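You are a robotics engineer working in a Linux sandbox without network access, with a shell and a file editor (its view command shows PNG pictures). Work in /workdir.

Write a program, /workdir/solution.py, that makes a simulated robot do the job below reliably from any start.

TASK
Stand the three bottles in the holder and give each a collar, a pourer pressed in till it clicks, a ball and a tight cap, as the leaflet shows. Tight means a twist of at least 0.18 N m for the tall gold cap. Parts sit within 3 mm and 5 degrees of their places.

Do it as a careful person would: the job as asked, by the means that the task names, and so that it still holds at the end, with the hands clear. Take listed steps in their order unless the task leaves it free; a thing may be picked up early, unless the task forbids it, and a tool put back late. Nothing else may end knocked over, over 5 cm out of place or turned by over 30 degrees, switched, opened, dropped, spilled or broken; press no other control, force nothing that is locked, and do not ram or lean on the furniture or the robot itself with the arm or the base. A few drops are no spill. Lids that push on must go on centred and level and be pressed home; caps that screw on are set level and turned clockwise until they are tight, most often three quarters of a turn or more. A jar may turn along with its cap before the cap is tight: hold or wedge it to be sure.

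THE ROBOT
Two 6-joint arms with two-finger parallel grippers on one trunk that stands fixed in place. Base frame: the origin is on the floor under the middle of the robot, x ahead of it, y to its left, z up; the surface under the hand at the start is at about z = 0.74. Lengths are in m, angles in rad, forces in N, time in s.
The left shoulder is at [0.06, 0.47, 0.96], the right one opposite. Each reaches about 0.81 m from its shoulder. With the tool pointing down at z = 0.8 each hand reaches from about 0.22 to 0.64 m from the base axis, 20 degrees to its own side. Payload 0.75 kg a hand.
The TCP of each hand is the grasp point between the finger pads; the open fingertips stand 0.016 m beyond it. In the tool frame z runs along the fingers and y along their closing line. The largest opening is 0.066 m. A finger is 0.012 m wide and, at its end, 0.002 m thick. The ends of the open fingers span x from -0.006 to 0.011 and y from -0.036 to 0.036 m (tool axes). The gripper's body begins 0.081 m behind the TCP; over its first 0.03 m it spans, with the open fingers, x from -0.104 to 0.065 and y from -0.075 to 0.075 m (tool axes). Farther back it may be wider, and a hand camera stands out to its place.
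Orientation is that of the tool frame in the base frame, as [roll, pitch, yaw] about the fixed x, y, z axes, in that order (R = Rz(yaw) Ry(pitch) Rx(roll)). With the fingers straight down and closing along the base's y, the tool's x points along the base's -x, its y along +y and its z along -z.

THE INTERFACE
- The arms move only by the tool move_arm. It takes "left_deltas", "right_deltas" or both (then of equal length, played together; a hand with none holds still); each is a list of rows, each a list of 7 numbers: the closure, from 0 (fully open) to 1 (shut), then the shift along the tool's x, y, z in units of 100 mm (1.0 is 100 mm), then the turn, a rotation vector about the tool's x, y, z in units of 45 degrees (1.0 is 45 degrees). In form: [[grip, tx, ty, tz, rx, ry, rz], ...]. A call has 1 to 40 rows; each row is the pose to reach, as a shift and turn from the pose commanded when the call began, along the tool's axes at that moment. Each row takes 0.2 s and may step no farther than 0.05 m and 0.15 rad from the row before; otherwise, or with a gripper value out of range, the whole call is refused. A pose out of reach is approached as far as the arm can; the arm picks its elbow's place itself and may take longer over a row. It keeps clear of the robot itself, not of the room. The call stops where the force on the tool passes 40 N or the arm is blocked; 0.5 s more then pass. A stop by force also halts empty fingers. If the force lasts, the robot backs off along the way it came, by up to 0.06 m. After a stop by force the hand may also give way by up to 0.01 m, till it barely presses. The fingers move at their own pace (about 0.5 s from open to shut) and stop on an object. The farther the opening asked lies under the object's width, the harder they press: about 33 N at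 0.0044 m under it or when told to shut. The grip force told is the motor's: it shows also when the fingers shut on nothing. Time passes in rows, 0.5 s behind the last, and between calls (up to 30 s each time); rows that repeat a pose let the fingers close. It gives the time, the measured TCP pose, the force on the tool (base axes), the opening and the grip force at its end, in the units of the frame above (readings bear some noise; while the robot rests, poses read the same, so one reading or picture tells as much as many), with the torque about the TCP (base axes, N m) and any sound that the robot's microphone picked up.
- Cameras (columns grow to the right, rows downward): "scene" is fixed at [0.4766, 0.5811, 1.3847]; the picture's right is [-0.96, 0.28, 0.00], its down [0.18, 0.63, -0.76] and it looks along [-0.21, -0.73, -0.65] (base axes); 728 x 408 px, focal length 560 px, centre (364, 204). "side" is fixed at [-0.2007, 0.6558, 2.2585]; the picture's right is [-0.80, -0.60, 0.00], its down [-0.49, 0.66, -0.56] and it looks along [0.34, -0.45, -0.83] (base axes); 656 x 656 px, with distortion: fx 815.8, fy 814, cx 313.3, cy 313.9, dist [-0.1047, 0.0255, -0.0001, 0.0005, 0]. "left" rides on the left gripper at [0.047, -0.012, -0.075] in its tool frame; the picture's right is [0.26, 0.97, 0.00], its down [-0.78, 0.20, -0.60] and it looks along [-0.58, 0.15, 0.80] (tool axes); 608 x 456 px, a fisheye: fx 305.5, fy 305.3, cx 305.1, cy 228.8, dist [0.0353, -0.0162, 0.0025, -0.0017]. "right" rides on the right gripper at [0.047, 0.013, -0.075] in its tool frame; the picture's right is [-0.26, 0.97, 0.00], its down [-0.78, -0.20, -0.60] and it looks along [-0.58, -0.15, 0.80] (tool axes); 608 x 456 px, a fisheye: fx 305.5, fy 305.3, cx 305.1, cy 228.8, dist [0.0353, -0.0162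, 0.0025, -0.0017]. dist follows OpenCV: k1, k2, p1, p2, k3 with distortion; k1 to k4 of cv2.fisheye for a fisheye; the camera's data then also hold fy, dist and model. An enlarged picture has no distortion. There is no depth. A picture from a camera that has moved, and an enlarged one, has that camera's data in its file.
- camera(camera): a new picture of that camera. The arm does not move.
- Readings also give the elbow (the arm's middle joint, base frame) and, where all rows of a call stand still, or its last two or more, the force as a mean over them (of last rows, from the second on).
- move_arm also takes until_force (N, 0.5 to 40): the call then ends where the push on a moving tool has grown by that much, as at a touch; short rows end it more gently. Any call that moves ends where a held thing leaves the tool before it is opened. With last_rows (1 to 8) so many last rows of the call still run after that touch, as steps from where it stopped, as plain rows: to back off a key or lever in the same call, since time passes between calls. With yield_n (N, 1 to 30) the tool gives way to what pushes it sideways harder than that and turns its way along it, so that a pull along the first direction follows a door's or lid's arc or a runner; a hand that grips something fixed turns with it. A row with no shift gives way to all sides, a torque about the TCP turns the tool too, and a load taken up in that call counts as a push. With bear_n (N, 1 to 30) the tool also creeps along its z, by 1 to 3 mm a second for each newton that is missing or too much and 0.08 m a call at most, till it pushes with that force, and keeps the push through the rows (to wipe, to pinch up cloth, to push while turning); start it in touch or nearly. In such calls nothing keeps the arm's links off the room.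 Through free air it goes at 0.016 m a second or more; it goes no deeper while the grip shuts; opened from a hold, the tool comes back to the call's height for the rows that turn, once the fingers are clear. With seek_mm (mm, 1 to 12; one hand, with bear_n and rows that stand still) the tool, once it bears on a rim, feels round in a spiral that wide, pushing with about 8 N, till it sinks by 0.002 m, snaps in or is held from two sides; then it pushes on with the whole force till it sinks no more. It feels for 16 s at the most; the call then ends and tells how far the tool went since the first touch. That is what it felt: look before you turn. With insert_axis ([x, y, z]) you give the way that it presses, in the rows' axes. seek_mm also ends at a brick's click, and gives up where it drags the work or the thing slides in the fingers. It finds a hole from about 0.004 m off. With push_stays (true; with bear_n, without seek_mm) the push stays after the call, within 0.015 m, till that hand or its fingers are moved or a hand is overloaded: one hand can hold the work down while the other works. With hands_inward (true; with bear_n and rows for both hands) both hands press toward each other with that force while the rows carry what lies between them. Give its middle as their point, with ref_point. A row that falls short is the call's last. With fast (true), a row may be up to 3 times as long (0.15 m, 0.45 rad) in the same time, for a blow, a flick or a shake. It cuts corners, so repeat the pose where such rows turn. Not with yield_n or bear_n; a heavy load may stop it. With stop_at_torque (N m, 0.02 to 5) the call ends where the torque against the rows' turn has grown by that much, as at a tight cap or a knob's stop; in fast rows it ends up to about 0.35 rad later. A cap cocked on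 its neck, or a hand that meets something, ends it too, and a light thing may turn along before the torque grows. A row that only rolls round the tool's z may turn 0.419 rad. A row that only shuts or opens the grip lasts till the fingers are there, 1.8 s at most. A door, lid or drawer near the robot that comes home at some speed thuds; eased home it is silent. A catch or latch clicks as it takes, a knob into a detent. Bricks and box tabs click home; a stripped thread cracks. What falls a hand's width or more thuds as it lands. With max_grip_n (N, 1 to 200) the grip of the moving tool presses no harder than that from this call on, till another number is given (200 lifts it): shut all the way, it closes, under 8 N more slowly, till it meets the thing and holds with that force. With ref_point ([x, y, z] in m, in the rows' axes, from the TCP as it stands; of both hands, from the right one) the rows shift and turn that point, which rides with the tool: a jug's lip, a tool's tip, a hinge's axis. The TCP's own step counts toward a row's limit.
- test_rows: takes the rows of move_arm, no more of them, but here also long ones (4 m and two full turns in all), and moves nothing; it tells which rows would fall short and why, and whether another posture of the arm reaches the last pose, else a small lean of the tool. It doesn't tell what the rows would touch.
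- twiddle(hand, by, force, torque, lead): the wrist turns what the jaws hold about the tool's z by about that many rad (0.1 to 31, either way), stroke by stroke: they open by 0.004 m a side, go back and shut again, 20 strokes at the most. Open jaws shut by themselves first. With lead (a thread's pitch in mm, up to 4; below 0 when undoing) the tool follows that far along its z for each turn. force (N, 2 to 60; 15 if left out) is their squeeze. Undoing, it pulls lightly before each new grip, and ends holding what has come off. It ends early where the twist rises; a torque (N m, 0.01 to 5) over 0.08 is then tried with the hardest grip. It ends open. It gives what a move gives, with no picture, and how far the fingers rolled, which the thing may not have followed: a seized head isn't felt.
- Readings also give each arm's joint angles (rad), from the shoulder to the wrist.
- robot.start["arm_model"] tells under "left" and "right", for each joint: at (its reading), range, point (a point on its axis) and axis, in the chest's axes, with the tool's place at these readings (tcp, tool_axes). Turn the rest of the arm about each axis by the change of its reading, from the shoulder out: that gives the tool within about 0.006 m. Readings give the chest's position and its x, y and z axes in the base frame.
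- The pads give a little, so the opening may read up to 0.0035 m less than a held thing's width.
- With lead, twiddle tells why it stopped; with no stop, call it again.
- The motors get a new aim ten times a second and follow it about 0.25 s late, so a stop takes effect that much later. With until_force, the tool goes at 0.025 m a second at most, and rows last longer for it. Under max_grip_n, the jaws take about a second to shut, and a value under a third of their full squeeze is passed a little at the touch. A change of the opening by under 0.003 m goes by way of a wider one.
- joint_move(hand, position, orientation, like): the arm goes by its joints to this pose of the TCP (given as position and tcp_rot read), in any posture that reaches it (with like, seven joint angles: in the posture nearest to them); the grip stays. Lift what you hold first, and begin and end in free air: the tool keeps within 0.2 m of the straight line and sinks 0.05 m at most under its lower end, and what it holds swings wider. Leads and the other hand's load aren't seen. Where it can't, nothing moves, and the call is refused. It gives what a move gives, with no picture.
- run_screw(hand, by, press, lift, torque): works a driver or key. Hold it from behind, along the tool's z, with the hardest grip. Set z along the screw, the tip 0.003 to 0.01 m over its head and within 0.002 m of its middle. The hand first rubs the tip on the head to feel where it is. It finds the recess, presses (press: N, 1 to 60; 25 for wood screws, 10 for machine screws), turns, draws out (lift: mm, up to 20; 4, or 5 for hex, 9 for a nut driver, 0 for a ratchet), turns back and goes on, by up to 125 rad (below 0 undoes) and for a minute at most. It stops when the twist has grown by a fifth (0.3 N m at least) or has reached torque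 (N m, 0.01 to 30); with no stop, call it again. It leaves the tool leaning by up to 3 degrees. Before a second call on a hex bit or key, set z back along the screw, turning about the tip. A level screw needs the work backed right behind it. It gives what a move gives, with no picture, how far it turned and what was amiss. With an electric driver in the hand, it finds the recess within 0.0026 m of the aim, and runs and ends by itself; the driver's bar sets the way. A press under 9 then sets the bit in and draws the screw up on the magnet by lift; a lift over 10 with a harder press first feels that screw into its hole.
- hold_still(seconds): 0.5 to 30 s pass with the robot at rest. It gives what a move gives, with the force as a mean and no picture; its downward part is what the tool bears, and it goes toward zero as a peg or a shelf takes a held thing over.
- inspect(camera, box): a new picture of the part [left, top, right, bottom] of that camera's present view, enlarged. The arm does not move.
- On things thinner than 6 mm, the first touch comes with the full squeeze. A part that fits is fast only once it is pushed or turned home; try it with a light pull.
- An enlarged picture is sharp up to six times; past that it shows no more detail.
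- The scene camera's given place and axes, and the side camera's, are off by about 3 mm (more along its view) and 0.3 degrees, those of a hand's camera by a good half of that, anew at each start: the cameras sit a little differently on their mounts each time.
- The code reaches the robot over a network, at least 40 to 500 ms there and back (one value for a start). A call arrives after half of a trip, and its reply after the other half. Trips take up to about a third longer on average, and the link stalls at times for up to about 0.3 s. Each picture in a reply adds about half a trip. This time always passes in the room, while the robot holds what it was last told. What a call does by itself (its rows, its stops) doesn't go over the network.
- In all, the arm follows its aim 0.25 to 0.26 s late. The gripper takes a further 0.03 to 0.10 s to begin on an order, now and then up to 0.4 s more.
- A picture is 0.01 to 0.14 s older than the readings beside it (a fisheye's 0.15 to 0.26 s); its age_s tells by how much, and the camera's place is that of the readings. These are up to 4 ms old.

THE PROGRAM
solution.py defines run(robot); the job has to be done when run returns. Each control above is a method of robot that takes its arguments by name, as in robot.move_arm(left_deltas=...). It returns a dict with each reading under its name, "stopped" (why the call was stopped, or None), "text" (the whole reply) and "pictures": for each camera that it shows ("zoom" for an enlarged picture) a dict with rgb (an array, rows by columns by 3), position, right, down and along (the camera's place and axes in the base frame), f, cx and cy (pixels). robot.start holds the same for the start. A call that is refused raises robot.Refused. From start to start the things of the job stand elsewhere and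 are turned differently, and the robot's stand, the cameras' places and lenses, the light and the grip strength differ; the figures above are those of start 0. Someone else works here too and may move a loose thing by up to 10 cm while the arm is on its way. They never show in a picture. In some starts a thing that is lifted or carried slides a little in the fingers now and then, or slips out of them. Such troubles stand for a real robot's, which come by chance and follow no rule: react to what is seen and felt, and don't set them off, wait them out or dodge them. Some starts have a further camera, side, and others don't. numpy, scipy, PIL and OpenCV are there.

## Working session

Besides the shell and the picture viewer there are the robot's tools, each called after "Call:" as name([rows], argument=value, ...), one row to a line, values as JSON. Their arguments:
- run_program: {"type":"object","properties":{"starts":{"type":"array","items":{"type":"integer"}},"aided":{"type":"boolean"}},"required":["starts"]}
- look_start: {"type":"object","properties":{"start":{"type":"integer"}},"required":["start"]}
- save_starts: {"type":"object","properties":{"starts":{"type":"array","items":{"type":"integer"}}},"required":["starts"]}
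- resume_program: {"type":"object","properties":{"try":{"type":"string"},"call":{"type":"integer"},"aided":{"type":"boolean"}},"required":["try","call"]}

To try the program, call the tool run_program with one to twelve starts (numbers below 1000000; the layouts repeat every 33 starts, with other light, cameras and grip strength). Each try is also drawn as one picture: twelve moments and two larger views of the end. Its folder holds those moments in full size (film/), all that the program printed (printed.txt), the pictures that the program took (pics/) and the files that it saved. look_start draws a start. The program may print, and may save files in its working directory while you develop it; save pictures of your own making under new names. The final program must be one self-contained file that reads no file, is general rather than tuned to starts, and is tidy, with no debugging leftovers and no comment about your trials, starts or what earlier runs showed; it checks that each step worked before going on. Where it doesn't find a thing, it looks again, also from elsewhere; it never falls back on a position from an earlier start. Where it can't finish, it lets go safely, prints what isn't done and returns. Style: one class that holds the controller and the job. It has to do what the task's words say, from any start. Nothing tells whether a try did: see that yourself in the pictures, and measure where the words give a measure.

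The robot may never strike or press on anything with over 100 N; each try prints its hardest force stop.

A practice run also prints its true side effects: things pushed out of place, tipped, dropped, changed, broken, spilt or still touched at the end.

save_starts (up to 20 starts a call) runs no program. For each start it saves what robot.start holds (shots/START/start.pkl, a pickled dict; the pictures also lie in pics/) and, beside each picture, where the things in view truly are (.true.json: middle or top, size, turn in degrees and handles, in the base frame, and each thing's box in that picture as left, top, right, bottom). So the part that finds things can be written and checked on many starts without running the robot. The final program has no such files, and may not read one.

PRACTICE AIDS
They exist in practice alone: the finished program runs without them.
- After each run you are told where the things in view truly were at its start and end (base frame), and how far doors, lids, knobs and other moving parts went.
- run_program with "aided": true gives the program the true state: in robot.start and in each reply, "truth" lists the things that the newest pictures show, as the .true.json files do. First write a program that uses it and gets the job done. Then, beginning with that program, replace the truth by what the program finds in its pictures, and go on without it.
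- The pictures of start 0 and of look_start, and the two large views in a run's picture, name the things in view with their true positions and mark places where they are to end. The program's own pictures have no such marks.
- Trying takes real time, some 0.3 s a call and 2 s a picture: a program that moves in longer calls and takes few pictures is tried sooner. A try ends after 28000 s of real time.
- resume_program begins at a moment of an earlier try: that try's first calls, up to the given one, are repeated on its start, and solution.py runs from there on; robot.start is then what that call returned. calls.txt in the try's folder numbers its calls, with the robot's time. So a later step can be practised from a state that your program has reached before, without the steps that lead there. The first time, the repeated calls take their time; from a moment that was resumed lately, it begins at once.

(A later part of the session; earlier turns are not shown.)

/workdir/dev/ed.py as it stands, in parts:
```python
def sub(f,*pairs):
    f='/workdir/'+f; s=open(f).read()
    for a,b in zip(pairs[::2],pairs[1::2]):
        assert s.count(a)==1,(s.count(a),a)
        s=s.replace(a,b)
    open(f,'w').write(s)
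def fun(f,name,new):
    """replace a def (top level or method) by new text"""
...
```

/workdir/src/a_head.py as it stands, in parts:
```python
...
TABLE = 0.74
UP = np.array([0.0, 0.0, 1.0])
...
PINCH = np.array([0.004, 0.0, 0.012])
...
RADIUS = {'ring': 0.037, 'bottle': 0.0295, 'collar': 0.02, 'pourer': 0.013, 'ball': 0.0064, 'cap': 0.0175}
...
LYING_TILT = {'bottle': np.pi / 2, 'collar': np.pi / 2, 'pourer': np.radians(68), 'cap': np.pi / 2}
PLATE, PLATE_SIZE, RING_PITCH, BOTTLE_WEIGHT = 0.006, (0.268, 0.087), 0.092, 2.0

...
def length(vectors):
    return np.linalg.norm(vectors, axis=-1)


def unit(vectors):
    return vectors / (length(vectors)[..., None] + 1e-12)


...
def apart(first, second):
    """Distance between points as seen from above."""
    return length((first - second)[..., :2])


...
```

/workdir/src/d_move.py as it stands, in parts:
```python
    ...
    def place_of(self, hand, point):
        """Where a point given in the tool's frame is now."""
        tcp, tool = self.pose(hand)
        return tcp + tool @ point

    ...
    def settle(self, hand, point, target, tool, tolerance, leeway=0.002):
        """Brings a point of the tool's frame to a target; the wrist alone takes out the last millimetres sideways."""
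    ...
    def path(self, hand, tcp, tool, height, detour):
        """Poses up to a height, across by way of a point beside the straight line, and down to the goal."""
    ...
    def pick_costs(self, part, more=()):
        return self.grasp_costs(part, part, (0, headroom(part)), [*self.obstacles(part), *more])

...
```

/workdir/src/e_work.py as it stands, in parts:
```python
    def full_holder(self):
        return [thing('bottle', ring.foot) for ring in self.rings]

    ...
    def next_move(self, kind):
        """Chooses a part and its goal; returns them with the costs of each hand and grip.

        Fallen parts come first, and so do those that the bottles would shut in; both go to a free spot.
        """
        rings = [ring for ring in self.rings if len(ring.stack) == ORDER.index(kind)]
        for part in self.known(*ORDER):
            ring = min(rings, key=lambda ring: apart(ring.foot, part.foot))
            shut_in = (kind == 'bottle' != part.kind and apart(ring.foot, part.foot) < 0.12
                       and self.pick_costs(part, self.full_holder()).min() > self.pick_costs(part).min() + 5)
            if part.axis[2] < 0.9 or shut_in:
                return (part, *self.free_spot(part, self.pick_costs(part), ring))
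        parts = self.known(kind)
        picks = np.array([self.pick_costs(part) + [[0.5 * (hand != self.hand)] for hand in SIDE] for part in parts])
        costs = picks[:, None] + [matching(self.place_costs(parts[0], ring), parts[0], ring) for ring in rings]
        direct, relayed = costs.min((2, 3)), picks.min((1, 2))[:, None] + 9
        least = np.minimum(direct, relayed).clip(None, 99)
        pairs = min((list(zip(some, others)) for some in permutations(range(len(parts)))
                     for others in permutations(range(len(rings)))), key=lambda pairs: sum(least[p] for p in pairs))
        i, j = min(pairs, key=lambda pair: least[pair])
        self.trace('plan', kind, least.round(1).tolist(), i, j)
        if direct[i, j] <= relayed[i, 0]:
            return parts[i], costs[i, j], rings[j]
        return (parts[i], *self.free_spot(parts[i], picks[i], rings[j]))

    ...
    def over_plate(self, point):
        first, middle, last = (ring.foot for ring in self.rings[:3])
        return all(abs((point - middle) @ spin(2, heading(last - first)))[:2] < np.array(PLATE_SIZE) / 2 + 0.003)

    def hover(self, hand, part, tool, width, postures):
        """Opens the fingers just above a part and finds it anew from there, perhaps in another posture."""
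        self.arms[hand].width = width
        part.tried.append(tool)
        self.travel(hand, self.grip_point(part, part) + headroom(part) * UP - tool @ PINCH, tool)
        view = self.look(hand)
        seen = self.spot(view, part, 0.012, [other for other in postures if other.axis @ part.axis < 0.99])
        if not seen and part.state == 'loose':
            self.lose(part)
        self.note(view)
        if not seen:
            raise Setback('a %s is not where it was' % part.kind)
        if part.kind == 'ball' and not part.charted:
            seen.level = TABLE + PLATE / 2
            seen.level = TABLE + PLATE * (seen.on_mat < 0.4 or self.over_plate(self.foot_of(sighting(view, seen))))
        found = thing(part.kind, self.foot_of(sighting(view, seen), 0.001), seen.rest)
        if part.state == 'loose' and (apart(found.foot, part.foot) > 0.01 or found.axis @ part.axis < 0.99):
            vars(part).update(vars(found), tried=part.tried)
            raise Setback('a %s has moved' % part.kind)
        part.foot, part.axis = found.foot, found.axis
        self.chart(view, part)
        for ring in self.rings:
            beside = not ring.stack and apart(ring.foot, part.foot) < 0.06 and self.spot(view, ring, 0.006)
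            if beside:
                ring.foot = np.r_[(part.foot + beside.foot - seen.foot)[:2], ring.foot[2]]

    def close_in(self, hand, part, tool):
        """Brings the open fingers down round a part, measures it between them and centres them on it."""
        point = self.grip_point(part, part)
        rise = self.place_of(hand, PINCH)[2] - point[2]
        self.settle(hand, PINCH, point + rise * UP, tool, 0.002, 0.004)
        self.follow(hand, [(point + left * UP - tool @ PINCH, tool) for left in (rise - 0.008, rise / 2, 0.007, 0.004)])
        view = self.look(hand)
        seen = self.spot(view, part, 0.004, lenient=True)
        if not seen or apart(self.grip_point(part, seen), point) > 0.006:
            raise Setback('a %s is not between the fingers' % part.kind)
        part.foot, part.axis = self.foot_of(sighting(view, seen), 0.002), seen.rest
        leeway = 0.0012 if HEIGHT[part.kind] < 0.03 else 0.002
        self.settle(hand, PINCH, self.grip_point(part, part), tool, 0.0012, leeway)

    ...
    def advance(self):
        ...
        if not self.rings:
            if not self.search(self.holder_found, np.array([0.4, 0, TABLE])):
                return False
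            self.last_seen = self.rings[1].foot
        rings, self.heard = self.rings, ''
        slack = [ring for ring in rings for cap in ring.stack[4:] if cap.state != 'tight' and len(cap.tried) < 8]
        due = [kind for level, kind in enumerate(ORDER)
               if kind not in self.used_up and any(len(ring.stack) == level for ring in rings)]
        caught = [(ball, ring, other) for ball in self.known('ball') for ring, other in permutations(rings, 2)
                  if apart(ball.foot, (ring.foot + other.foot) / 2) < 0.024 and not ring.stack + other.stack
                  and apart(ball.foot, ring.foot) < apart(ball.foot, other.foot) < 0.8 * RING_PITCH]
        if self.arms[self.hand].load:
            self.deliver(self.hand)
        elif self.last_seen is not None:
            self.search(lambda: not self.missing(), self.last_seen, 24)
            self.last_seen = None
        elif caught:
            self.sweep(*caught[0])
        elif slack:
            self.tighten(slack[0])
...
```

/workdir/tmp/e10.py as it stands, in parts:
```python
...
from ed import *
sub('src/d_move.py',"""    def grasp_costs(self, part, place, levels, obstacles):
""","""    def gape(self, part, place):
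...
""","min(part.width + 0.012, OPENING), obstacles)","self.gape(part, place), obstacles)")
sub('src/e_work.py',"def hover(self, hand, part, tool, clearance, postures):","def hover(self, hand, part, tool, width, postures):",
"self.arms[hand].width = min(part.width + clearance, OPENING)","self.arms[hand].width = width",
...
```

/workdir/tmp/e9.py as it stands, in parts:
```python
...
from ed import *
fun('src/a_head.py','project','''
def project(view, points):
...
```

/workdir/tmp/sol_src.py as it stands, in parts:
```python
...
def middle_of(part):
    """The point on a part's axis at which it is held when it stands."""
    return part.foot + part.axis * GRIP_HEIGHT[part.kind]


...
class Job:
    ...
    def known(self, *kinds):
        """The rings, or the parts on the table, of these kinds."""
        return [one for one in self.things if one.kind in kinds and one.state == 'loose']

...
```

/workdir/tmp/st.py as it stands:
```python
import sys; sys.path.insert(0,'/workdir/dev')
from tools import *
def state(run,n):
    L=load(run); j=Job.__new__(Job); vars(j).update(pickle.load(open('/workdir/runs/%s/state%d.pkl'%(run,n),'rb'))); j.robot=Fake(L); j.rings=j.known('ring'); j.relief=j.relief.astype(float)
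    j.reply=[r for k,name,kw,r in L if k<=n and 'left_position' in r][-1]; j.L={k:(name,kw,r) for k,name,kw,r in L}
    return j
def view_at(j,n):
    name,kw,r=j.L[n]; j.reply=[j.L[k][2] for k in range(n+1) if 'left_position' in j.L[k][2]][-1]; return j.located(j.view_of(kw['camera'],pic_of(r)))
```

```bash
cd /workdir; cat src/b_see.py src/c_job.py; cat dev/exp7.py dev/mk.sh dev/ed.py; cat tmp/tr.sh tmp/sh.sh
```

```text
def cover(view, points, image, value, margin=0):
    """Paints the area that the convex hull of some points takes up in a view."""
    ahead = points[(points - view.eye) @ view.axes[2] > 0]
    if len(ahead):
        hull = cv2.convexHull(np.round(project(view, ahead) - 0.5).astype(np.int32))
        cv2.fillConvexPoly(image, hull, value)
        cv2.polylines(image, [hull], True, value, max(2 * margin, 1))
    return image


def shell(part):
    """Points all round the surface of a part, in sixteen sections."""
    if part.kind == 'ball':
        corners = [RADIUS['ball'] * np.array([np.sin(a), 0, 1 - np.cos(a)]) for a in np.linspace(0.2, 2.94, 6)]
    else:
        corners = [(r / 1e3, 0, z / 1e3) for profile in PROFILES[part.kind] for r, z, _ in profile]
    points = np.einsum('nij,mj->nmi', spin(2, np.arange(16) * np.pi / 8), corners).reshape(-1, 3)
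    return part.foot + points @ swing(UP, part.axis).T


def colours_of(image):
    """For the mat and for each kind of part, which pixels could be showing it."""
    hue, purity, light = np.moveaxis(cv2.cvtColor(image / 255, cv2.COLOR_RGB2HSV), -1, 0)
    green = (hue > 80) & (hue < 178) & (purity > 0.13) & (light > 0.14)
    pale = (purity < 0.25) & (light > 0.28)
    return {'mat': green, 'ball': green, 'ring': pale, 'pourer': pale,
            'bottle': ((hue > 330) | (hue < 15)) & (purity > 0.4),
            'collar': (hue > 195) & (hue < 275) & (purity > 0.15),
            'cap': (hue > 25) & (hue < 80) & (purity > 0.45) | (image[..., :2].min(2) > 235)}


def judge(view, part, guess):
    """Adds to a fitted part how it rests, how much of it has its colour, and how much of its surroundings is mat."""
    part.level, part.rest = guess.foot[2], spin(2, heading(part.axis) - heading(guess.axis)) @ guess.axis
    area, wider = (cover(view, shell(part), np.zeros_like(view.free), 1, margin) & view.free for margin in (0, 6))
    part.colour = view.colours[part.kind][area > 0].sum() / max(area.sum(), 1)
    part.on_mat = view.colours['mat'][wider > area].sum() / max((wider > area).sum(), 1)
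    return part


def candidates(view, kind, fallen=False, reach=0.45, cell=0.0015):
    """Places on the table where the picture shows a standing part's rims, or the colour of a ball or fallen part."""
    level = TABLE + (PLATE if kind == 'ring' else 0)
    ticks = np.arange(-reach, reach, cell)
    grid = np.stack(np.broadcast_arrays(view.eye[0] + ticks, view.eye[1] + ticks[:, None], level), -1)
    height, radii = RIMS[kind]
    pixels = (project(view, grid + (RADIUS[kind] if fallen else height) * UP) - 0.5).astype(np.float32)
    plan, tint, mat, free = (cv2.remap(layer.astype(np.float32), pixels, None, cv2.INTER_LINEAR)
                             for layer in (view.image, view.colours[kind], view.colours['mat'], view.free))
    if kind == 'ball':
        green = (plan[..., 1] - plan[..., 0]) / (plan[..., 1] + 40)
        around = cv2.circle(np.zeros((17, 17), np.uint8), (8, 8), 8, 1)
        score = 6 * (cv2.GaussianBlur(green, (0, 0), 2) - cv2.dilate(cv2.GaussianBlur(green, (0, 0), 1), around)) * free
    elif fallen:
        inner, outer = (cv2.GaussianBlur((tint + 1 - mat) * free, (0, 0), share * RADIUS[kind] / cell)
                        for share in (0.75, 1.3))
        score = 2 * (inner - outer)
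    else:
        ticks = np.arange(-28, 29) * cell
        offset = ticks + 1j * ticks[:, None]
        ring = sum(np.exp(-0.5 * ((abs(offset) - radius) / 0.001) ** 2) for radius in radii)
        ring = ring / ring.sum() * np.exp(2j * np.angle(offset))
        field = grain(plan) * free
        score = cv2.filter2D(field.real, -1, ring.real) + cv2.filter2D(field.imag, -1, ring.imag)
    score *= cv2.blur(tint, (int(1.8 * RADIUS[kind] / cell) | 1,) * 2) > 0.6 * COLOUR_SHARE[kind]
    peaks = (score >= cv2.dilate(score, np.ones((21, 21), np.uint8))) & (score > 0.25)
    return grid[peaks][np.argsort(-score[peaks])[:7]]


def detect(view, kinds, tilt=0.01):
    """All standing parts of these kinds that a view shows well."""
    found = []
    for kind in kinds:
        for foot in candidates(view, kind):
            doubt = 0.002 + tilt * length(foot - view.eye)
            part = judge(view, fit(view, kind, foot, EYE, (0.02, 0.02, doubt), tilt, (3, 1.8, 1.1)), thing(kind, foot))
            if (part.score > GOOD_FIT[kind] and part.share > 0.75 and part.colour > COLOUR_SHARE[kind]
                    and (part.on_mat > 0.25 or kind in ('ring', 'ball'))):
                found.append(part)
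    found.sort(key=lambda part: -RADIUS[part.kind] * part.score)
    kept, taken = [], np.zeros_like(view.free)
    for part in found:
        if not lookup(taken, project(view, middle_of(part))):
            kept.append(part)
            cover(view, shell(part), taken, int(part.kind != 'ring'))
    return kept


def thing(kind, foot, axis=UP):
    """A part or a ring; a fallen part is held by its widest middle, and tried lists the grips that have failed."""
    hold, width = (GRIP_HEIGHT[kind], GRIP_WIDTH.get(kind)) if axis[2] > 0.9 else (HEIGHT[kind] / 2, 2 * RADIUS[kind])
    return Record(kind=kind, foot=foot, axis=axis, hold=hold, width=width, state='loose', stack=[], tried=[],
                  charted=False)


def rested(kind, point, headings, tilt=None):
    """A part at a point of the table in the ways it can rest: standing, lying towards some headings, on its head."""
    lying = attitude(np.array(headings), np.pi - (tilt or LYING_TILT[kind]))[..., 2] if kind in LYING_TILT else ()
    axes = [UP, *lying] + [-UP] * (kind in ('collar', 'pourer', 'cap'))
    parts = [thing(kind, point - HEIGHT[kind] / 2 * axis, axis) for axis in axes]
    for part in parts:
        part.foot[2] += point[2] - shell(part)[:, 2].min()
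    return parts


def middle_of(part):
    """The point on a part's axis at which it is held when it stands."""
    return part.foot + part.axis * GRIP_HEIGHT[part.kind]


def headroom(part):
    """How far the fingers must rise from their hold on a part to be well above it."""
    return shell(part)[:, 2].max() - part.foot[2] - part.hold * part.axis[2] + 0.022


def matching(costs, source, target):
    """For each grip on a part that rests as source does, the least of the costs of setting it down as target."""
    before, after = (heading((part.axis @ GRIPS)[:, ::2].T) for part in (source, target))
    usable = np.isfinite(costs).any(0)
    alike = (np.cos(before[:, None] - after[usable]) > np.cos(0.06)) | (source.kind == 'ball')
    return np.where(alike, costs[:, None, usable], np.inf).min(2, initial=np.inf)


def sighting(view, part):
    """A fitted part as a measurement in the camera's frame; sightings with one mark are of the same place."""
    ray = middle_of(part) - view.eye
    spread = 2 * part.doubt[:3, :3] + (0.0002 ** 2 + 0.0015 ** 2 * ray @ ray) * EYE + 0.008 ** 2 * np.outer(ray, ray)
    return Record(hand=view.hand, joints=view.joints, point=view.axes @ ray, spread=spread, kind=part.kind, mark=None,
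                  level=part.level + GRIP_HEIGHT[part.kind] * part.rest[2], axis=part.rest, score=part.score)


class Job:
    """The controller of both arms and the assembly job."""

    def __init__(self, robot):
        self.robot, self.reply = robot, robot.start
        self.arms = {hand: Record(errors=np.zeros(18), mount=np.zeros(18), home=self.joints(hand), command=None,
                                  stopped=False, width=OPENING, drag=np.zeros((2, 6)), load=None) for hand in SIDE}
        self.sightings, self.things, self.rings, self.used_up, self.heard = [], [], [], set(), ''
        self.hand = self.last_seen = None
        self.relief = np.zeros(MAP.shape[:2])
        for hand, arm in self.arms.items():
            view = self.view_of(hand, robot.start['pictures'][hand])
            view.free[:] = 1
            fingers = fit(view, 'fingers', np.zeros(3), shift=[0.003] * 3, tilt=1e-6)
            if fingers.score > 0.5:
                arm.errors[9:12] = arm.mount[9:12] = -fingers.foot

    def known(self, *kinds):
        """The rings, or the parts on the table, of these kinds."""
        return [one for one in self.things if one.kind in kinds and one.state == 'loose']

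    def missing(self):
        """The kinds of which a part is unaccounted for."""
        return [kind for kind in ORDER if sum(one.kind == kind and one.state != 'lost' for one in self.things) < 3]

    def obstacles(self, *ignored):
        return [one for one in self.things
                if one.state not in ('held', 'lost') and not any(one is other for other in ignored)]

    # Seeing

    def true_pose(self, hand, joints, errors=None):
        errors = self.arms[hand].errors if errors is None else errors
        tcp, tool, _ = forward(hand, joints + misreading(errors, joints))
        return tcp + errors[15:], tool

    def lens(self, hand):
        """A hand's camera in the tool's frame, with the mask of what the fingers leave free."""
        picture = self.robot.start['pictures'][hand]
        view = Record(hand=hand, focal=np.array([picture['f'], picture['fy']]), fisheye=picture['dist'],
                      centre=np.array([picture['cx'], picture['cy']]))
        lit = cv2.blur(picture['rgb'].max(2), (5, 5)) > 5
        view.free = cv2.erode(lit.astype(np.uint8), np.ones((9, 9)), borderValue=0)
        view.eye, view.axes = mounted(hand, self.arms[hand].errors, np.zeros(3), EYE)
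        for depths, margin in (((0, 0.02, 0.04), 2), ((0.04, 0.06, 0.08), 12)):
            for finger in finger_points(self.opening(hand), depths):
                cover(view, finger, view.free, 0, margin)
        return view

    def view_of(self, hand, picture):
        """A hand's picture, prepared for fitting in the tool's frame."""
        view = self.lens(hand)
        view.joints, view.image = self.joints(hand), cv2.GaussianBlur(picture['rgb'].astype(np.float32), (0, 0), 0.7)
        view.colours, view.slant = colours_of(view.image), np.angle(grain(view.image)) / 2
        return view

    def look(self, hand):
        """Takes a picture; a part in the hand, which may have slid down, is measured anew in it and masked out."""
        view, load = self.view_of(hand, self.robot.camera(camera=hand)['pictures'][hand]), self.arms[hand].load
        if load:
            axes, feet = swing(UP, load.axis), load.foot - np.outer([0, 0.005, 0.01, 0.015], self.pose(hand)[1][2])
            seen = max((fit(view, load.kind, foot, axes, (0.003, 0.001, 0.003), 0.05, widths)
                        for foot in (*feet, slide(view, load.kind, load.foot, axes, 0.006))
                        for widths in ((8, 4, 2, 1.2), (3, 2, 1.2))), key=lambda part: part.score)
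            self.trace('held', view, seen)
            load.seen = seen.score > GOOD_FIT[load.kind]
            if load.seen:
                load.foot, load.axis = seen.foot, seen.axis
            cover(view, shell(load), view.free, 0, 3)
        return self.located(view)

    def spot(self, view, part, reach=0.012, postures=(), lenient=False):
        """Measures a part at about its expected place, where it may have other postures; None if it is not seen."""
        view, fits = Record(**{**vars(view), 'free': view.free.copy()}), []
        for other in self.obstacles(part):
            sections = shell(other).reshape(16, -1, 3)
            for piece in np.hstack([sections, np.roll(sections, 1, 0)]) if apart(other.foot, part.foot) > 0.015 else ():
                if apart(piece.mean(0), view.eye) < apart(middle_of(part), view.eye):
                    cover(view, piece, view.free, 0)
        for guess in (part, *postures):
            axes = swing(UP, guess.axis)
            for foot in (guess.foot, slide(view, part.kind, guess.foot, axes, reach)):
                seen = fit(view, part.kind, foot, axes, (0.005, 0.005, 0.003), (0.01, 0.01, 0.2), (4, 2, 1.2))
                fits.append(((seen.score + 0.04 * (guess is part)) * seen.share, seen, guess))
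        seen = judge(view, *max(fits, key=lambda fitted: fitted[0])[1:])
        self.trace('spot', view, seen, part, fits)
        shown = seen.share > (0.35 if part.axis[2] > 0.9 else 0.12) and seen.score > 0.7 * GOOD_FIT[part.kind]
        sure = seen.score > (GOOD_FIT[part.kind] if seen.colour > 0.5 * COLOUR_SHARE[part.kind] else 0.55)
        return seen if shown and (sure or lenient) else None

    def trace(self, *args):
        pass

    def located(self, view):
        """Gives a view the camera's place that follows from the present calibration."""
        view.tcp, view.tool = self.true_pose(view.hand, view.joints)
        view.eye, view.axes = mounted(view.hand, self.arms[view.hand].errors, view.tcp, view.tool)
        return view

    def foot_of(self, sight, doubt=0.0003):
        """Where a sighted part stands, given that its height is known to within doubt."""
        eye, axes = mounted(sight.hand, self.arms[sight.hand].errors, *self.true_pose(sight.hand, sight.joints))
        point = eye + sight.point @ axes
        point += sight.spread[2] * (sight.level - point[2]) / (sight.spread[2, 2] + doubt ** 2)
        return point - GRIP_HEIGHT[sight.kind] * sight.axis

    def calibrate(self):
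        """Finds the errors of both arms that make all sightings agree with each other and with the table."""
        hands, joints, points, spreads, levels, marks = (
            np.array([getattr(sight, name) for sight in self.sightings if sight.kind != 'ball'])
            for name in ('hand', 'joints', 'point', 'spread', 'level', 'mark'))
        whiten = np.linalg.inv(np.linalg.cholesky(spreads))
        marks = np.unique(marks, return_inverse=True)[1]
        members = (marks == np.arange(marks.max() + 1)[:, None]).astype(float)

        def misfit(unknowns, trust):
            places, strays = -np.outer(levels, UP), []
            for (hand, arm), scaled in zip(self.arms.items(), unknowns.reshape(2, -1)):
                errors, own = arm.mount + scaled * ERROR_SIZES, hands == hand
                eyes, axes = mounted(hand, errors, *self.true_pose(hand, joints[own], errors))
                places[own] += eyes + np.einsum('nij,ni->nj', axes, points[own])
                strays.append((self.true_pose(hand, arm.home, errors)[0] - forward(hand, arm.home)[0]) / 0.004)
            weights = np.einsum('n,nki,nkj->nij', trust ** 2, whiten, whiten)[:, :2]
            means = np.linalg.solve(np.tensordot(members, weights[..., :2], 1),
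                                    np.tensordot(members, weights @ places[..., None], 1))
            places[:, :2] -= means[marks, :, 0]
            return np.concatenate([(whiten @ places[..., None])[..., 0] * trust[:, None], strays])

        unknowns = np.concatenate([(arm.errors - arm.mount) / ERROR_SIZES for arm in self.arms.values()])
        trust, steps = np.ones(len(hands)), np.eye(len(unknowns))
        for _ in range(5):
            sizes = length(misfit(unknowns, trust)[:len(trust)]) / trust
            trust = 1 / np.hypot(1, sizes / max(2.0, 1.5 * np.median(sizes)))
            left = misfit(unknowns, trust).ravel()
            slopes = np.array([misfit(unknowns + 1e-4 * step, trust).ravel() - left for step in steps]) * 1e4
            unknowns = unknowns - np.linalg.solve(slopes @ slopes.T + steps, slopes @ left + unknowns)
        for arm, scaled in zip(self.arms.values(), unknowns.reshape(2, -1)):
            arm.errors = arm.mount + scaled * ERROR_SIZES
        return sizes

    def match(self, batches, gate, slip):
        """Groups the sightings of several views by place; each view may be off as a whole by up to slip."""
        groups = []
        for batch in sorted(batches, key=len, reverse=True):
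            feet = [self.foot_of(sight) for sight in batch]
            gaps = np.array([np.zeros(3)] + [group.foot - foot for sight, foot in zip(batch, feet) for group in groups
                                             if group.kind == sight.kind and length(group.foot - foot) < slip])
            shift = max(gaps, key=lambda gap: (length(gaps[1:] - gap) < gate).sum())
            for sight, foot in zip(batch, feet):
                group = next((group for group in groups if group.kind == sight.kind
                              and length(group.foot - foot - shift) < gate), None)
                if group is None:
                    group = Record(kind=sight.kind, foot=foot + shift, axis=UP, mark=len(groups), sights=[])
                    groups.append(group)
                group.sights.append(sight)
                sight.mark = group.mark
        self.sightings = sum(batches, [])
        self.sizes = self.calibrate()
        return groups

    def interpret(self, views):
        """Calibrates the arms on the parts that several views have in common, and lists those parts."""
        for tilt, rounds in ((0.05, ((0, 0), (0.02, 0.06), (0.015, 0.04))), (0.005, ((0.012, 0.02), (0.012, 0)))):
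            batches = [[sighting(view, part) for part in detect(self.located(view), RIMS, tilt)] for view in views]
            for gate, slip in rounds:
                groups = self.match(batches, gate, slip)
        for group in groups:
            group.foot = np.median([self.foot_of(sight) for sight in group.sights], 0)
        return groups
class Short(Dev):
    n=0
    def trace(s,what,*a):
        s.n+=what=='SETBACK'; Dev.trace(s,what,*a)
    def advance(s):
        if s.n>=5 or s.rings and sum(len(r.stack) for r in s.rings)>=3: return False
        return Dev.advance(s)
def run(robot):
    Short(Logged(robot)).run()
cd /workdir; cat src/*.py dev/tail.py "$@" > solution.py; python -c "import ast;ast.parse(open('solution.py').read())"
def sub(f,*pairs):
    f='/workdir/'+f; s=open(f).read()
    for a,b in zip(pairs[::2],pairs[1::2]):
        assert s.count(a)==1,(s.count(a),a)
        s=s.replace(a,b)
    open(f,'w').write(s)
def fun(f,name,new):
    """replace a def (top level or method) by new text"""
    import re
    f='/workdir/'+f; s=open(f).read(); m=re.search(r'^( *)def %s\('%name,s,re.M); ind=len(m.group(1))
    e=re.search(r'\n+(?= {0,%d}\S)'%ind,s[m.end():]); end=m.end()+e.start() if e else len(s.rstrip('\n'))
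    if not new.strip(): s=s[:m.start()].rstrip('\n')+s[end:]
    else: s=s[:m.start()]+new.strip('\n')+s[end:]
    open(f,'w').write(s)
grep -E "PICK|DELIVER|SETBACK|TEXT| new | moved " runs/$1/trace.txt | sed -e 's/np.float64//g' -e 's/the readings are from after the stop//' -e 's/the commanded pose is now the measured one//' | cut -c1-${2:-150}
awk -v a=$2 -v b=$3 '$1>=a && $1<=b' runs/$1/trace.txt | grep -vE "stops so far: [0-9]+, the hardest at [0-9]+ N$" | sed -e 's/np.float64//g' -e 's/the readings are from after the stop//' -e 's/the commanded pose is now the measured one//' -e 's/  */ /g' | cut -c1-${4:-170}
```

```bash
cd /workdir; ls runs | tail -5; ls runs/041* -d; for r in $(ls -d runs/041* | head -12); do echo $r; done; ls runs/042* -d
```

```text
041_start30
041_start31
041_start32
042_start23
042_start27
runs/041_start23
runs/041_start24
runs/041_start25
runs/041_start26
runs/041_start27
runs/041_start28
runs/041_start29
runs/041_start30
runs/041_start31
runs/041_start32
runs/041_start23
runs/041_start24
runs/041_start25
runs/041_start26
runs/041_start27
runs/041_start28
runs/041_start29
runs/041_start30
runs/041_start31
runs/041_start32
runs/042_start23
runs/042_start27
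```

```bash
cd /workdir; cat dev/tail.py; cat tmp/bm.py; cat tmp/pics.py
```

```text
# ---- development only ----
import pickle as _pk, time as _tm
np.set_printoptions(precision=3,suppress=True,linewidth=200)
class Logged:
    def __init__(s,robot):
        s._r=robot; s.start=robot.start; s.Refused=robot.Refused; s._f=open('log.pkl','wb'); s.n=0; s.truth=robot.start.get('truth'); s._t=open('trace.txt','w'); s.t=0; s.t0=_tm.time()
        s._dump('start',{},robot.start)
    def _dump(s,name,kw,r):
        r=dict(r); r['pictures']={c:{a:(b if a!='rgb' else cv2.imencode('.png',b,[cv2.IMWRITE_PNG_COMPRESSION,1])[1]) for a,b in p.items()} for c,p in r.get('pictures',{}).items()}
        _pk.dump((s.n,name,kw,r),s._f); s._f.flush()
    def say(s,*a): print(s.n,'%.0f/%.0f'%(s.t,_tm.time()-s.t0),*a,file=s._t,flush=True)
    def __getattr__(s,name):
        def call(**kw):
            r=getattr(s._r,name)(**kw); s.n+=1; s._dump(name,kw,r); s.t=r.get('time',s.t)
            if name=='camera': s.truth=r.get('truth')
            extra=[l for l in r['text'].split('\n') if l.strip() and not l.startswith(('left_','right_','time','chest','left joints','right joints','stops so far'))]
            if extra and name not in('camera','inspect','test_rows'): s.say('TEXT',name,' | '.join(extra)[:400])
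            return r
        return call
NAMES={'small red bottle':'bottle','neck collar':'collar','pourer':'pourer','valve ball':'ball','tall gold cap':'cap'}
def mm(v): return np.round(np.asarray(v)*1e3,1)
class Dev(Job):
    shots=True; probe=True
    def advance(s):
        s.save('state%d'%s.robot.n); return Job.advance(s)
    def say(s,*a): s.robot.say(*a)
    def trace(s,what,*a):
        if what in('held','spot'):
            v,f=a[:2]
            if what=='held': s.say('held',f.kind,'mid',mm(middle_of(f)),'axis',f.axis,'score %.2f share %.2f'%(f.score,f.share))
            else: s.say('spot',f.kind,a[2].foot,'d',mm(f.foot-a[2].foot),'score %.2f share %.2f col %.2f'%(f.score,f.share,f.colour),*([f.rest,np.array([x[0] for x in a[3]]).reshape(-1,2).max(1).round(2)[:4]] if len(a[3])>2 else []))
            if s.shots:
                if not hasattr(v,'im'): v.im=v.image.astype(np.uint8)
                for u,w in zip(f.pixels,f.weights):
                    if 0<=u[0]<608 and 0<=u[1]<456: v.im[int(u[1]),int(u[0])]=(0,255,255) if w>0.3 else (255,0,255)
                cv2.imwrite('v%03d.jpg'%s.robot.n,v.im[...,::-1],[cv2.IMWRITE_JPEG_QUALITY,92])
        elif what=='follow':
            h,goal,rising,moving=a; s.say('  follow',h[0],'miss',np.round((goal-s.joints(h))*1e3),''.join('-+'[r] if m else '.' for r,m in zip(rising,moving)),'F',s.reply[h+'_contact_force'],'w',s.reply[h+'_gripper_width'])
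        elif what=='settle': s.say(' settle',mm(a[1]))
        elif what=='lower': s.say(' lower',mm(a[1]),'left',mm(a[2]))
        elif what=='route': s.last_route='cost %.2f h %.3f via %s gap %.0f slack %.2f dips %d'%(a[0],a[1],a[2],a[3].min()*1e3,a[4].min(),a[5].max())
        elif what=='true':
            if s.robot.start.get('truth') and s.probe: s.true(a[0])
        elif what=='turn':
            h,cap,az,tilt,tw,push=a; x=''
            if s.robot.start.get('truth') and push and s.probe:
                s.robot.camera(camera=h); T={t['name'][-3:]:t for t in s.robot.truth if t['name'][-3:] in('cap','tle') and apart(np.array(t['centre']),cap.foot)<.04}
                if len(T)==2: x='bottle %s tilt %s cap %s rel %s'%(T['tle']['yaw'],T['tle']['tilt'],T['cap']['centre'],(T['tle']['yaw']-T['cap']['yaw'])%360)
            s.say('turn az %.2f tilt %.3f twist %.2f lag %.3f push %s Fz %s'%(az,tilt,tw,s.arms[h].command[5]-s.joints(h)[5],push,s.reply[h+'_contact_force'][2]),mm(s.place_of(h,PINCH)-middle_of(cap)),s.reply[h+'_gripper_width'],x)
        else: s.say(what,*a)
    def route(s,*a):
        t=_tm.time(); r=Job.route(s,*a); s.say(' route',a[0],a[1],s.last_route,len(r),'rows %.1fs'%(_tm.time()-t)); return r
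    def true(s,xy,cam='scene'):
        if cam: s.robot.camera(camera=cam)
        s.say('TRUE',[(NAMES.get(t['name']),t.get('centre'),t['yaw'],t['tilt'],t['foot_top_z']) for t in s.robot.truth or [] if length(np.array(t.get('centre',t.get('top'))[:2])-xy[:2])<.04])
    def save(s,name):
        _pk.dump({k:v for k,v in vars(s).items() if k not in('robot','reply','sightings')}|{'sightings':[1]*len(s.sightings),'relief':s.relief.astype(np.float16)},open('%s.pkl'%name,'wb'))
    @classmethod
    def resume(cls,robot,name,first=None):
        s=cls.__new__(cls); vars(s).update(_pk.load(open('/workdir/runs/%s.pkl'%name,'rb'))); s.rings=getattr(s,'rings',s.known('ring')); s.used_up=set(); s.robot=Logged(robot); P=_pk.load(open('/workdir/runs/%s/log.pkl'%(first or name.split('/')[0]),'rb'))[3]['pictures']
        s.robot.start=dict(robot.start,truth=robot.start.get('truth') or ('truth' in robot.start),pictures={c:dict(p,rgb=cv2.imdecode(p['rgb'],1)) for c,p in P.items()}); s.relief=s.relief.astype(float); s.reply=s.robot.hold_still(seconds=.5); return s
def run(robot):
    Dev(Logged(robot)).run()
from st import *
j=Job(Fake(load('011_start0'))); r=float(sys.argv[1])/1e3
for x,y in ((.31,-.29),(.31,-.1),(.36,-.15),(.36,-.008),(.41,-.2),(.41,-.1),(.41,-.008),(.41,.042),(.46,-.15),(.46,-.06),(.46,-.008)):
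    ring=thing('ring',np.array([x,y,.746])); j.rings=[ring,thing('ring',ring.foot+[0,.092,0]),thing('ring',ring.foot-[0,.092,0])]; out=[]
    for h in range(0,360,45):
        b=thing('ball',ring.foot+spin(2,np.radians(h+3))@[r,0,0]); j.things=j.rings+[b]; c=j.pick_costs(b); s,g=np.unravel_index(c.argmin(),c.shape)
        tool=GRIPS[g]; hand=list(SIDE)[s]; gap=j.hazards(hand,(j.grip_point(b,b)-tool@PINCH)[None],tool[None],j.gape(b,b),j.rings)[1][0]
        out.append('%3.0f %s%3d/%3d g%+.0f'%(c.min(),hand[0],round(np.degrees(LEANS[g//36])),round(np.degrees(ROLLS[g//36])),gap*1e3) if np.isfinite(c.min()) else 'inf'.ljust(16))
    print('%.2f %5.2f'%(x,y),'|'.join(out))
import sys; sys.path.insert(0,'/workdir/dev')
from tools import *
ims=[]; cache={}
cols=int(sys.argv[1])
for a in sys.argv[2:]:
    run,ns=a.split(':')
    if run not in cache: cache[run]={n:r for n,name,kw,r in load(run) }
    L=cache[run]
    for n in ns.split(','):
        n=int(n)
        while not any(c in L[n].get('pictures',{}) for c in('left','right')): n-=1
        im=pic_of(L[n])['rgb'][:int(os.environ.get('H',456)),int(os.environ.get('X',0)):608-int(os.environ.get('X',0))].copy(); cv2.putText(im,'%s:%d'%(run,n),(3,12),0,.4,(255,255,0)); ims.append(im)
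save(ims,cols)
```

```bash
cd /workdir; sh tmp/tr.sh 042_start23 150 | head -30; echo; sh tmp/tr.sh 042_start27 150 | head -30; sh tmp/sh.sh 042_start23 18 45 170 | head -60
```

```text
19 44/69 PICK right ball [0.407 0.065 0.74 ] [0. 0. 1.] lean 0.56 az 100 cost 23.9 ball [ 0.344 -0.304  0.74 ] [0. 0. 1.]
22 83/114 PICK right ball [0.406 0.068 0.746] [0. 0. 1.] lean 0.7 az 100 cost 25.7 ball [ 0.47  -0.304  0.74 ] [0. 0. 1.]
27 100/136 TEXT move_arm stopped in row 2 (right hand): the force on the tool passed its limit at 40 N (); 
27 100/136 SETBACK the right arm was stopped: stopped in row 2 (right hand): the force on the tool passed its limit at 40 N (); 
29 103/150 PICK right ball [0.407 0.068 0.747] [0. 0. 1.] lean 0.7 az 100 cost 23.2 ball [ 0.47  -0.304  0.74 ] [0. 0. 1.]
34 120/170 SETBACK something is in the way of the right hand
35 122/183 PICK right ball [0.407 0.066 0.749] [0. 0. 1.] lean -0.52 az 280 cost 15.3 ball [ 0.344 -0.304  0.74 ] [0. 0. 1.]
47 155/219 DELIVER right ball ball [ 0.344 -0.304  0.74 ] az -90
58 168/249 PICK right ball [0.505 0.037 0.74 ] [0. 0. 1.] lean 0.56 az 60 cost 7.5 ball [ 0.47  -0.304  0.74 ] [0. 0. 1.]
68 196/279 DELIVER right ball ball [ 0.47  -0.304  0.74 ] az 40
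79 208/301 PICK left bottle [0.487 0.337 0.74 ] [0. 0. 1.] lean 0.0 az 320 cost 1.0 ring [0.412 0.044 0.746] [0. 0. 1.]
86 224/320 DELIVER left bottle ring [0.412 0.044 0.746] az -120
100 245/353 PICK left bottle [0.505 0.143 0.74 ] [0. 0. 1.] lean -0.35 az 230 cost 3.7 ring [ 0.413 -0.048  0.746] [0. 0. 1.]
111 258/368 DELIVER left bottle ring [ 0.413 -0.048  0.746] az 140
127 283/415 PICK left bottle [0.399 0.242 0.74 ] [0. 0. 1.] lean 0.0 az 170 cost 2.4 bottle [0.302 0.032 0.74 ] [0. 0. 1.]
134 300/431 DELIVER left bottle bottle [0.302 0.032 0.74 ] az -50
144 314/454 PICK right bottle [0.302 0.032 0.74 ] [0. 0. 1.] lean 0.0 az 60 cost 1.0 ring [ 0.413 -0.141  0.746] [0. 0. 1.]
153 338/483 DELIVER right bottle ring [ 0.413 -0.141  0.746] az 40

44 111/116 SETBACK a ball had to be rolled out from between the rings
47 116/124 new ball [ 0.414 -0.032  0.74 ] [0. 0. 1.] 0.2713860809082425
72 156/168 SETBACK a ball had to be rolled out from between the rings
75 162/178 new ball [ 0.414 -0.032  0.74 ] [0. 0. 1.] 0.31175725539644467
99 200/217 SETBACK a ball had to be rolled out from between the rings
106 220/242 new ball [ 0.414 -0.033  0.74 ] [0. 0. 1.] 0.5659241431635875
129 256/280 SETBACK a ball had to be rolled out from between the rings
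136 276/306 new ball [ 0.414 -0.033  0.74 ] [0. 0. 1.] 0.6543130495763204
160 313/340 SETBACK a ball had to be rolled out from between the rings
18 44/44 follow l miss [ 0. 8. -14. -4. 10. -5.] .-++-+ F [20.0, -12.5, 6.6] w 0.0659
19 44/58 group ring [ 0.413 -0.048 0.746] 5 0.6815401348151161
19 44/58 group ring [0.414 0.044 0.746] 4 0.7029918655711161
19 44/58 group collar [ 0.615 -0.16 0.74 ] 4 0.7927216641312264
19 44/58 group ring [ 0.413 -0.141 0.746] 4 0.6490673941998397
19 44/58 group pourer [ 0.312 -0.037 0.74 ] 5 0.46884915271885397
19 44/58 group cap [ 0.54 -0.229 0.74 ] 3 0.6426893306947756
19 44/58 group collar [ 0.532 -0.408 0.74 ] 3 0.6994160312551242
19 44/58 group ball [0.407 0.065 0.74 ] 3 0.45703849619232356
19 44/58 group cap [0.553 0.044 0.74 ] 3 0.7031158353147047
19 44/58 group pourer [ 0.444 -0.428 0.74 ] 3 0.4778199006313842
19 44/58 group collar [ 0.562 -0.327 0.74 ] 3 0.759656054377064
19 44/58 group cap [ 0.655 -0.354 0.74 ] 2 0.7601433693584952
19 44/58 group bottle [0.505 0.143 0.74 ] 3 0.445001406567547
19 44/58 group bottle [0.487 0.337 0.74 ] 3 0.3790288596393245
19 44/58 group ball [0.505 0.037 0.74 ] 3 0.3310434342762693
19 44/58 group ball [ 0.259 -0.071 0.74 ] 2 0.37589274291024477
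19 44/58 group pourer [ 0.37 -0.393 0.74 ] 1 0.46413273016725015
19 44/58 group bottle [0.399 0.242 0.74 ] 1 0.41922229817745144
19 44/69 PICK right ball [0.407 0.065 0.74 ] [0. 0. 1.] lean 0.56 az 100 cost 23.9 ball [ 0.344 -0.304 0.74 ] [0. 0. 1.]
19 44/69 route left [0.27 0.55 1.07] cost 0.37 h 1.082 via [0. 0.] gap 130 slack 0.08 dips 0 15 rows 0.0s
20 74/90 follow l miss [-1. -3. 5. -1. -2. -1.] .-+.-. F [9.2, 2.9, 7.2] w 0.0659
20 74/90 route right [0.409 0.059 0.787] cost 0.62 h 1.072 via [0. 0.] gap -1 slack 0.02 dips 0 24 rows 0.0s
21 83/99 follow r miss [-1. 5. -7. -1. 4. 1.] .+++-- F [2.5, 1.1, 4.3] w 0.0255
22 83/102 spot ball [0.407 0.065 0.74 ] d [-1. 3.2 5.8] score 0.62 share 1.00 col 1.00
22 83/103 spot ring [0.414 0.044 0.746] d [-0.6 0.4 2.5] score 0.75 share 0.80 col 0.52
22 83/114 PICK right ball [0.406 0.068 0.746] [0. 0. 1.] lean 0.7 az 100 cost 25.7 ball [ 0.47 -0.304 0.74 ] [0. 0. 1.]
22 83/114 route right [0.408 0.061 0.792] cost 0.00 h 0.804 via [0. 0.] gap 5 slack 0.20 dips 0 4 rows 0.0s
23 96/125 follow r miss [-2. -1. -4. 7. 2. -1.] .+.+-- F [-7.3, -8.6, 5.7] w 0.0255
24 96/128 spot ball [0.406 0.068 0.746] d [ 0.1 -0.3 1. ] score 0.65 share 1.00 col 1.00
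24 96/129 spot ring [0.413 0.044 0.746] d [0. 0.6 2.4] score 0.76 share 0.82 col 0.58
24 96/129 settle [1.2 1.5 0. ]
25 99/132 follow r miss [ 5. 23. 2. 8. -17. -12.] .+.+-- F [-18.3, -26.2, 17.7] w 0.0237
26 99/134 spot ball [0.406 0.069 0.746] d [ 0.3 -0.4 0.8] score 0.56 share 1.00 col 0.98
26 99/134 settle [ -2.8 0.1 -17.1]
27 100/136 TEXT move_arm stopped in row 2 (right hand): the force on the tool passed its limit at 40 N (); 
27 100/136 SETBACK the right arm was stopped: stopped in row 2 (right hand): the force on the tool passed its limit at 40 N (); 
28 102/137 follow r miss [-1. 17. 3. -0. 6. -2.] .---++ F [1.0, 1.3, -8.0] w 0.0251
29 103/150 PICK right ball [0.407 0.068 0.747] [0. 0. 1.] lean 0.7 az 100 cost 23.2 ball [ 0.47 -0.304 0.74 ] [0. 0. 1.]
29 103/150 route right [0.408 0.061 0.793] cost 0.01 h 0.839 via [0. 0.] gap 6 slack 0.21 dips 0 4 rows 0.0s
30 115/159 follow r miss [-2. 2. 1. 6. -1. -4.] .+.+-- F [3.0, 2.0, 5.4] w 0.0251
31 115/162 spot ball [0.407 0.068 0.747] d [ 0.4 -2.2 1.8] score 0.64 share 1.00 col 1.00
31 115/163 spot ring [0.413 0.045 0.746] d [ 0.2 -0.8 2.6] score 0.73 share 0.82 col 0.57
31 115/163 settle [ 0.8 -1.1 0. ]
32 118/166 follow r miss [ 3. 22. -3. -2. -9. -1.] .+.+-- F [-16.3, -22.1, 15.9] w 0.0239
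33 118/168 spot ball [0.407 0.068 0.748] d [ 0.1 -2. 1.5] score 0.62 share 1.00 col 0.96
33 118/168 settle [ -1.9 -2.7 -15.8]
34 120/170 follow r miss [ 2. 22. 4. -1. -11. -0.] .+..-- F [1.8, -6.0, 18.0] w 0.023
34 120/170 SETBACK something is in the way of the right hand
35 122/171 follow r miss [-2. -3. -3. -3. 6. 4.] .-.-++ F [13.9, 15.1, -9.1] w 0.0251
35 122/183 PICK right ball [0.407 0.066 0.749] [0. 0. 1.] lean -0.52 az 280 cost 15.3 ball [ 0.344 -0.304 0.74 ] [0. 0. 1.]
35 122/183 route right [0.41 0.054 0.792] cost 0.12 h 0.852 via [0. 0.] gap 8 slack 0.02 dips 1 27 rows 0.0s
37 142/201 follow r miss [ 1. 3. -5. 0. 3. 3.] .+++-- F [5.0, 5.6, 4.8] w 0.0251
38 142/204 spot ball [0.407 0.066 0.749] d [-0.5 -0.9 1.8] score 0.61 share 1.00 col 0.96
38 142/204 spot ring [0.413 0.046 0.746] d [-0.7 -2.1 2.4] score 0.73 share 0.45 col 0.53
38 142/204 settle [-1.4 -0.2 0. ]
39 145/206 follow r miss [ 1. 1. -2. -2. 3. 6.] .+-+-- F [-6.3, -8.8, 5.7] w 0.0251
40 145/208 spot ball [0.406 0.065 0.749] d [-0.6 0.2 -5.4] score 0.78 share 1.00 col 1.00
40 145/208 settle [-0.7 0.4 -6.9]
41 146/210 follow r miss [ 3. 6. -5. -5. 5. 8.] ++..-- F [-1.5, -3.7, 6.3] w 0.0251
```

```bash
cd /workdir; cp -r src bak/src_042; cat > /tmp/e.py <<'EOF'
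import sys; sys.path.insert(0,'/workdir/dev')
from ed import *
fun('src/d_move.py','grip_point','''
    def off_walls(self, point, berth):
        """The shift that gives a point a berth from the walls of the rings."""
        shift = np.zeros(3)
        for ring in self.rings:
            beside = apart(point, ring.foot) - RADIUS['ring'] + WALL / 2
            shift[:2] += unit((point - ring.foot)[:2]) * np.sign(beside) * max(berth + WALL / 2 - abs(beside), 0)
        return shift

    def grip_point(self, part, place, shyness=1):
        """Where a part is pinched while it is at a place: on its axis, but a ball a little away from a ring's wall."""
        aside = self.off_walls(place.foot, 0.016) / 2 * (part.kind == 'ball')
        return place.foot + part.hold * place.axis + shyness * unit(aside) * min(length(aside), 0.003)
''')
sub('src/a_head.py',"PLATE, PLATE_SIZE, RING_PITCH, BOTTLE_WEIGHT = 0.006, (0.268, 0.087), 0.092, 2.0",
 "PLATE, PLATE_SIZE, RING_PITCH, WALL, BOTTLE_WEIGHT = 0.006, (0.268, 0.087), 0.092, 0.007, 2.0")
sub('src/e_work.py',
"""        point = self.grip_point(part, part)
        rise = self.place_of(hand, PINCH)[2] - point[2]
        self.settle(hand, PINCH, point + rise * UP, tool, 0.002, 0.004)
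""","""        point = self.grip_point(part, part, 2.3)
        rise = self.place_of(hand, PINCH)[2] - point[2]
        self.settle(hand, PINCH, point + rise * UP, tool, min((self.arms[hand].width - part.width) / 5, 0.002), 0.004)
""",
"apart(self.grip_point(part, seen), point) > 0.006","apart(self.grip_point(part, seen, 0), self.grip_point(part, part, 0)) > 0.006",
"""            if beside:
                ring.foot = np.r_[(part.foot + beside.foot - seen.foot)[:2], ring.foot[2]]
""","""            if beside:
                foot, ray = part.foot + beside.foot - seen.foot, middle_of(seen) - view.eye
                ring.foot = foot + ray * (ring.foot[2] - foot[2]) / ray[2]
""",
"""            shut_in = (kind == 'bottle' != part.kind and apart(ring.foot, part.foot) < 0.12
                       and self.pick_costs(part, self.full_holder()).min() > self.pick_costs(part).min() + 5)
""","""            shut_in = kind == 'bottle' != part.kind and apart(ring.foot, part.foot) < 0.12 and (
                apart(ring.foot, part.foot) < RADIUS['ring']
                or self.pick_costs(part, self.full_holder()).min() > self.pick_costs(part).min() + 5)
""",
"""        caught = [(ball, ring, other) for ball in self.known('ball') for ring, other in permutations(rings, 2)
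                  if apart(ball.foot, (ring.foot + other.foot) / 2) < 0.024 and not ring.stack + other.stack
                  and apart(ball.foot, ring.foot) < apart(ball.foot, other.foot) < 0.8 * RING_PITCH]
""","""        for ball in self.known('ball'):
            ball.foot = ball.foot + self.off_walls(ball.foot, RADIUS['ball'])
            if not ball.charted:
                ball.foot[2] = TABLE + PLATE * self.over_plate(ball.foot)
        caught = [(ball, ring, other) for ball in self.known('ball') for ring, other in permutations(rings, 2)
                  if apart(ball.foot, (ring.foot + other.foot) / 2) < 0.024 and not ring.stack + other.stack
                  and RADIUS['ring'] < apart(ball.foot, ring.foot) < apart(ball.foot, other.foot) < 0.8 * RING_PITCH]
""")
EOF
python /tmp/e.py; sh dev/mk.sh dev/exp7.py; grep -n "GRIP_WIDTH\b" src/*.py | head
```

```text
src/a_head.py:58:GRIP_WIDTH = {'bottle': 0.027, 'collar': 0.04, 'pourer': 0.022, 'ball': 0.013, 'cap': 0.035}
src/b_see.py:93:    hold, width = (GRIP_HEIGHT[kind], GRIP_WIDTH.get(kind)) if axis[2] > 0.9 else (HEIGHT[kind] / 2, 2 * RADIUS[kind])
src/d_move.py:313:        slack, gaps, dips = self.hazards(hand, tcps, tools, GRIP_WIDTH[load.kind], self.obstacles(), load)
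```

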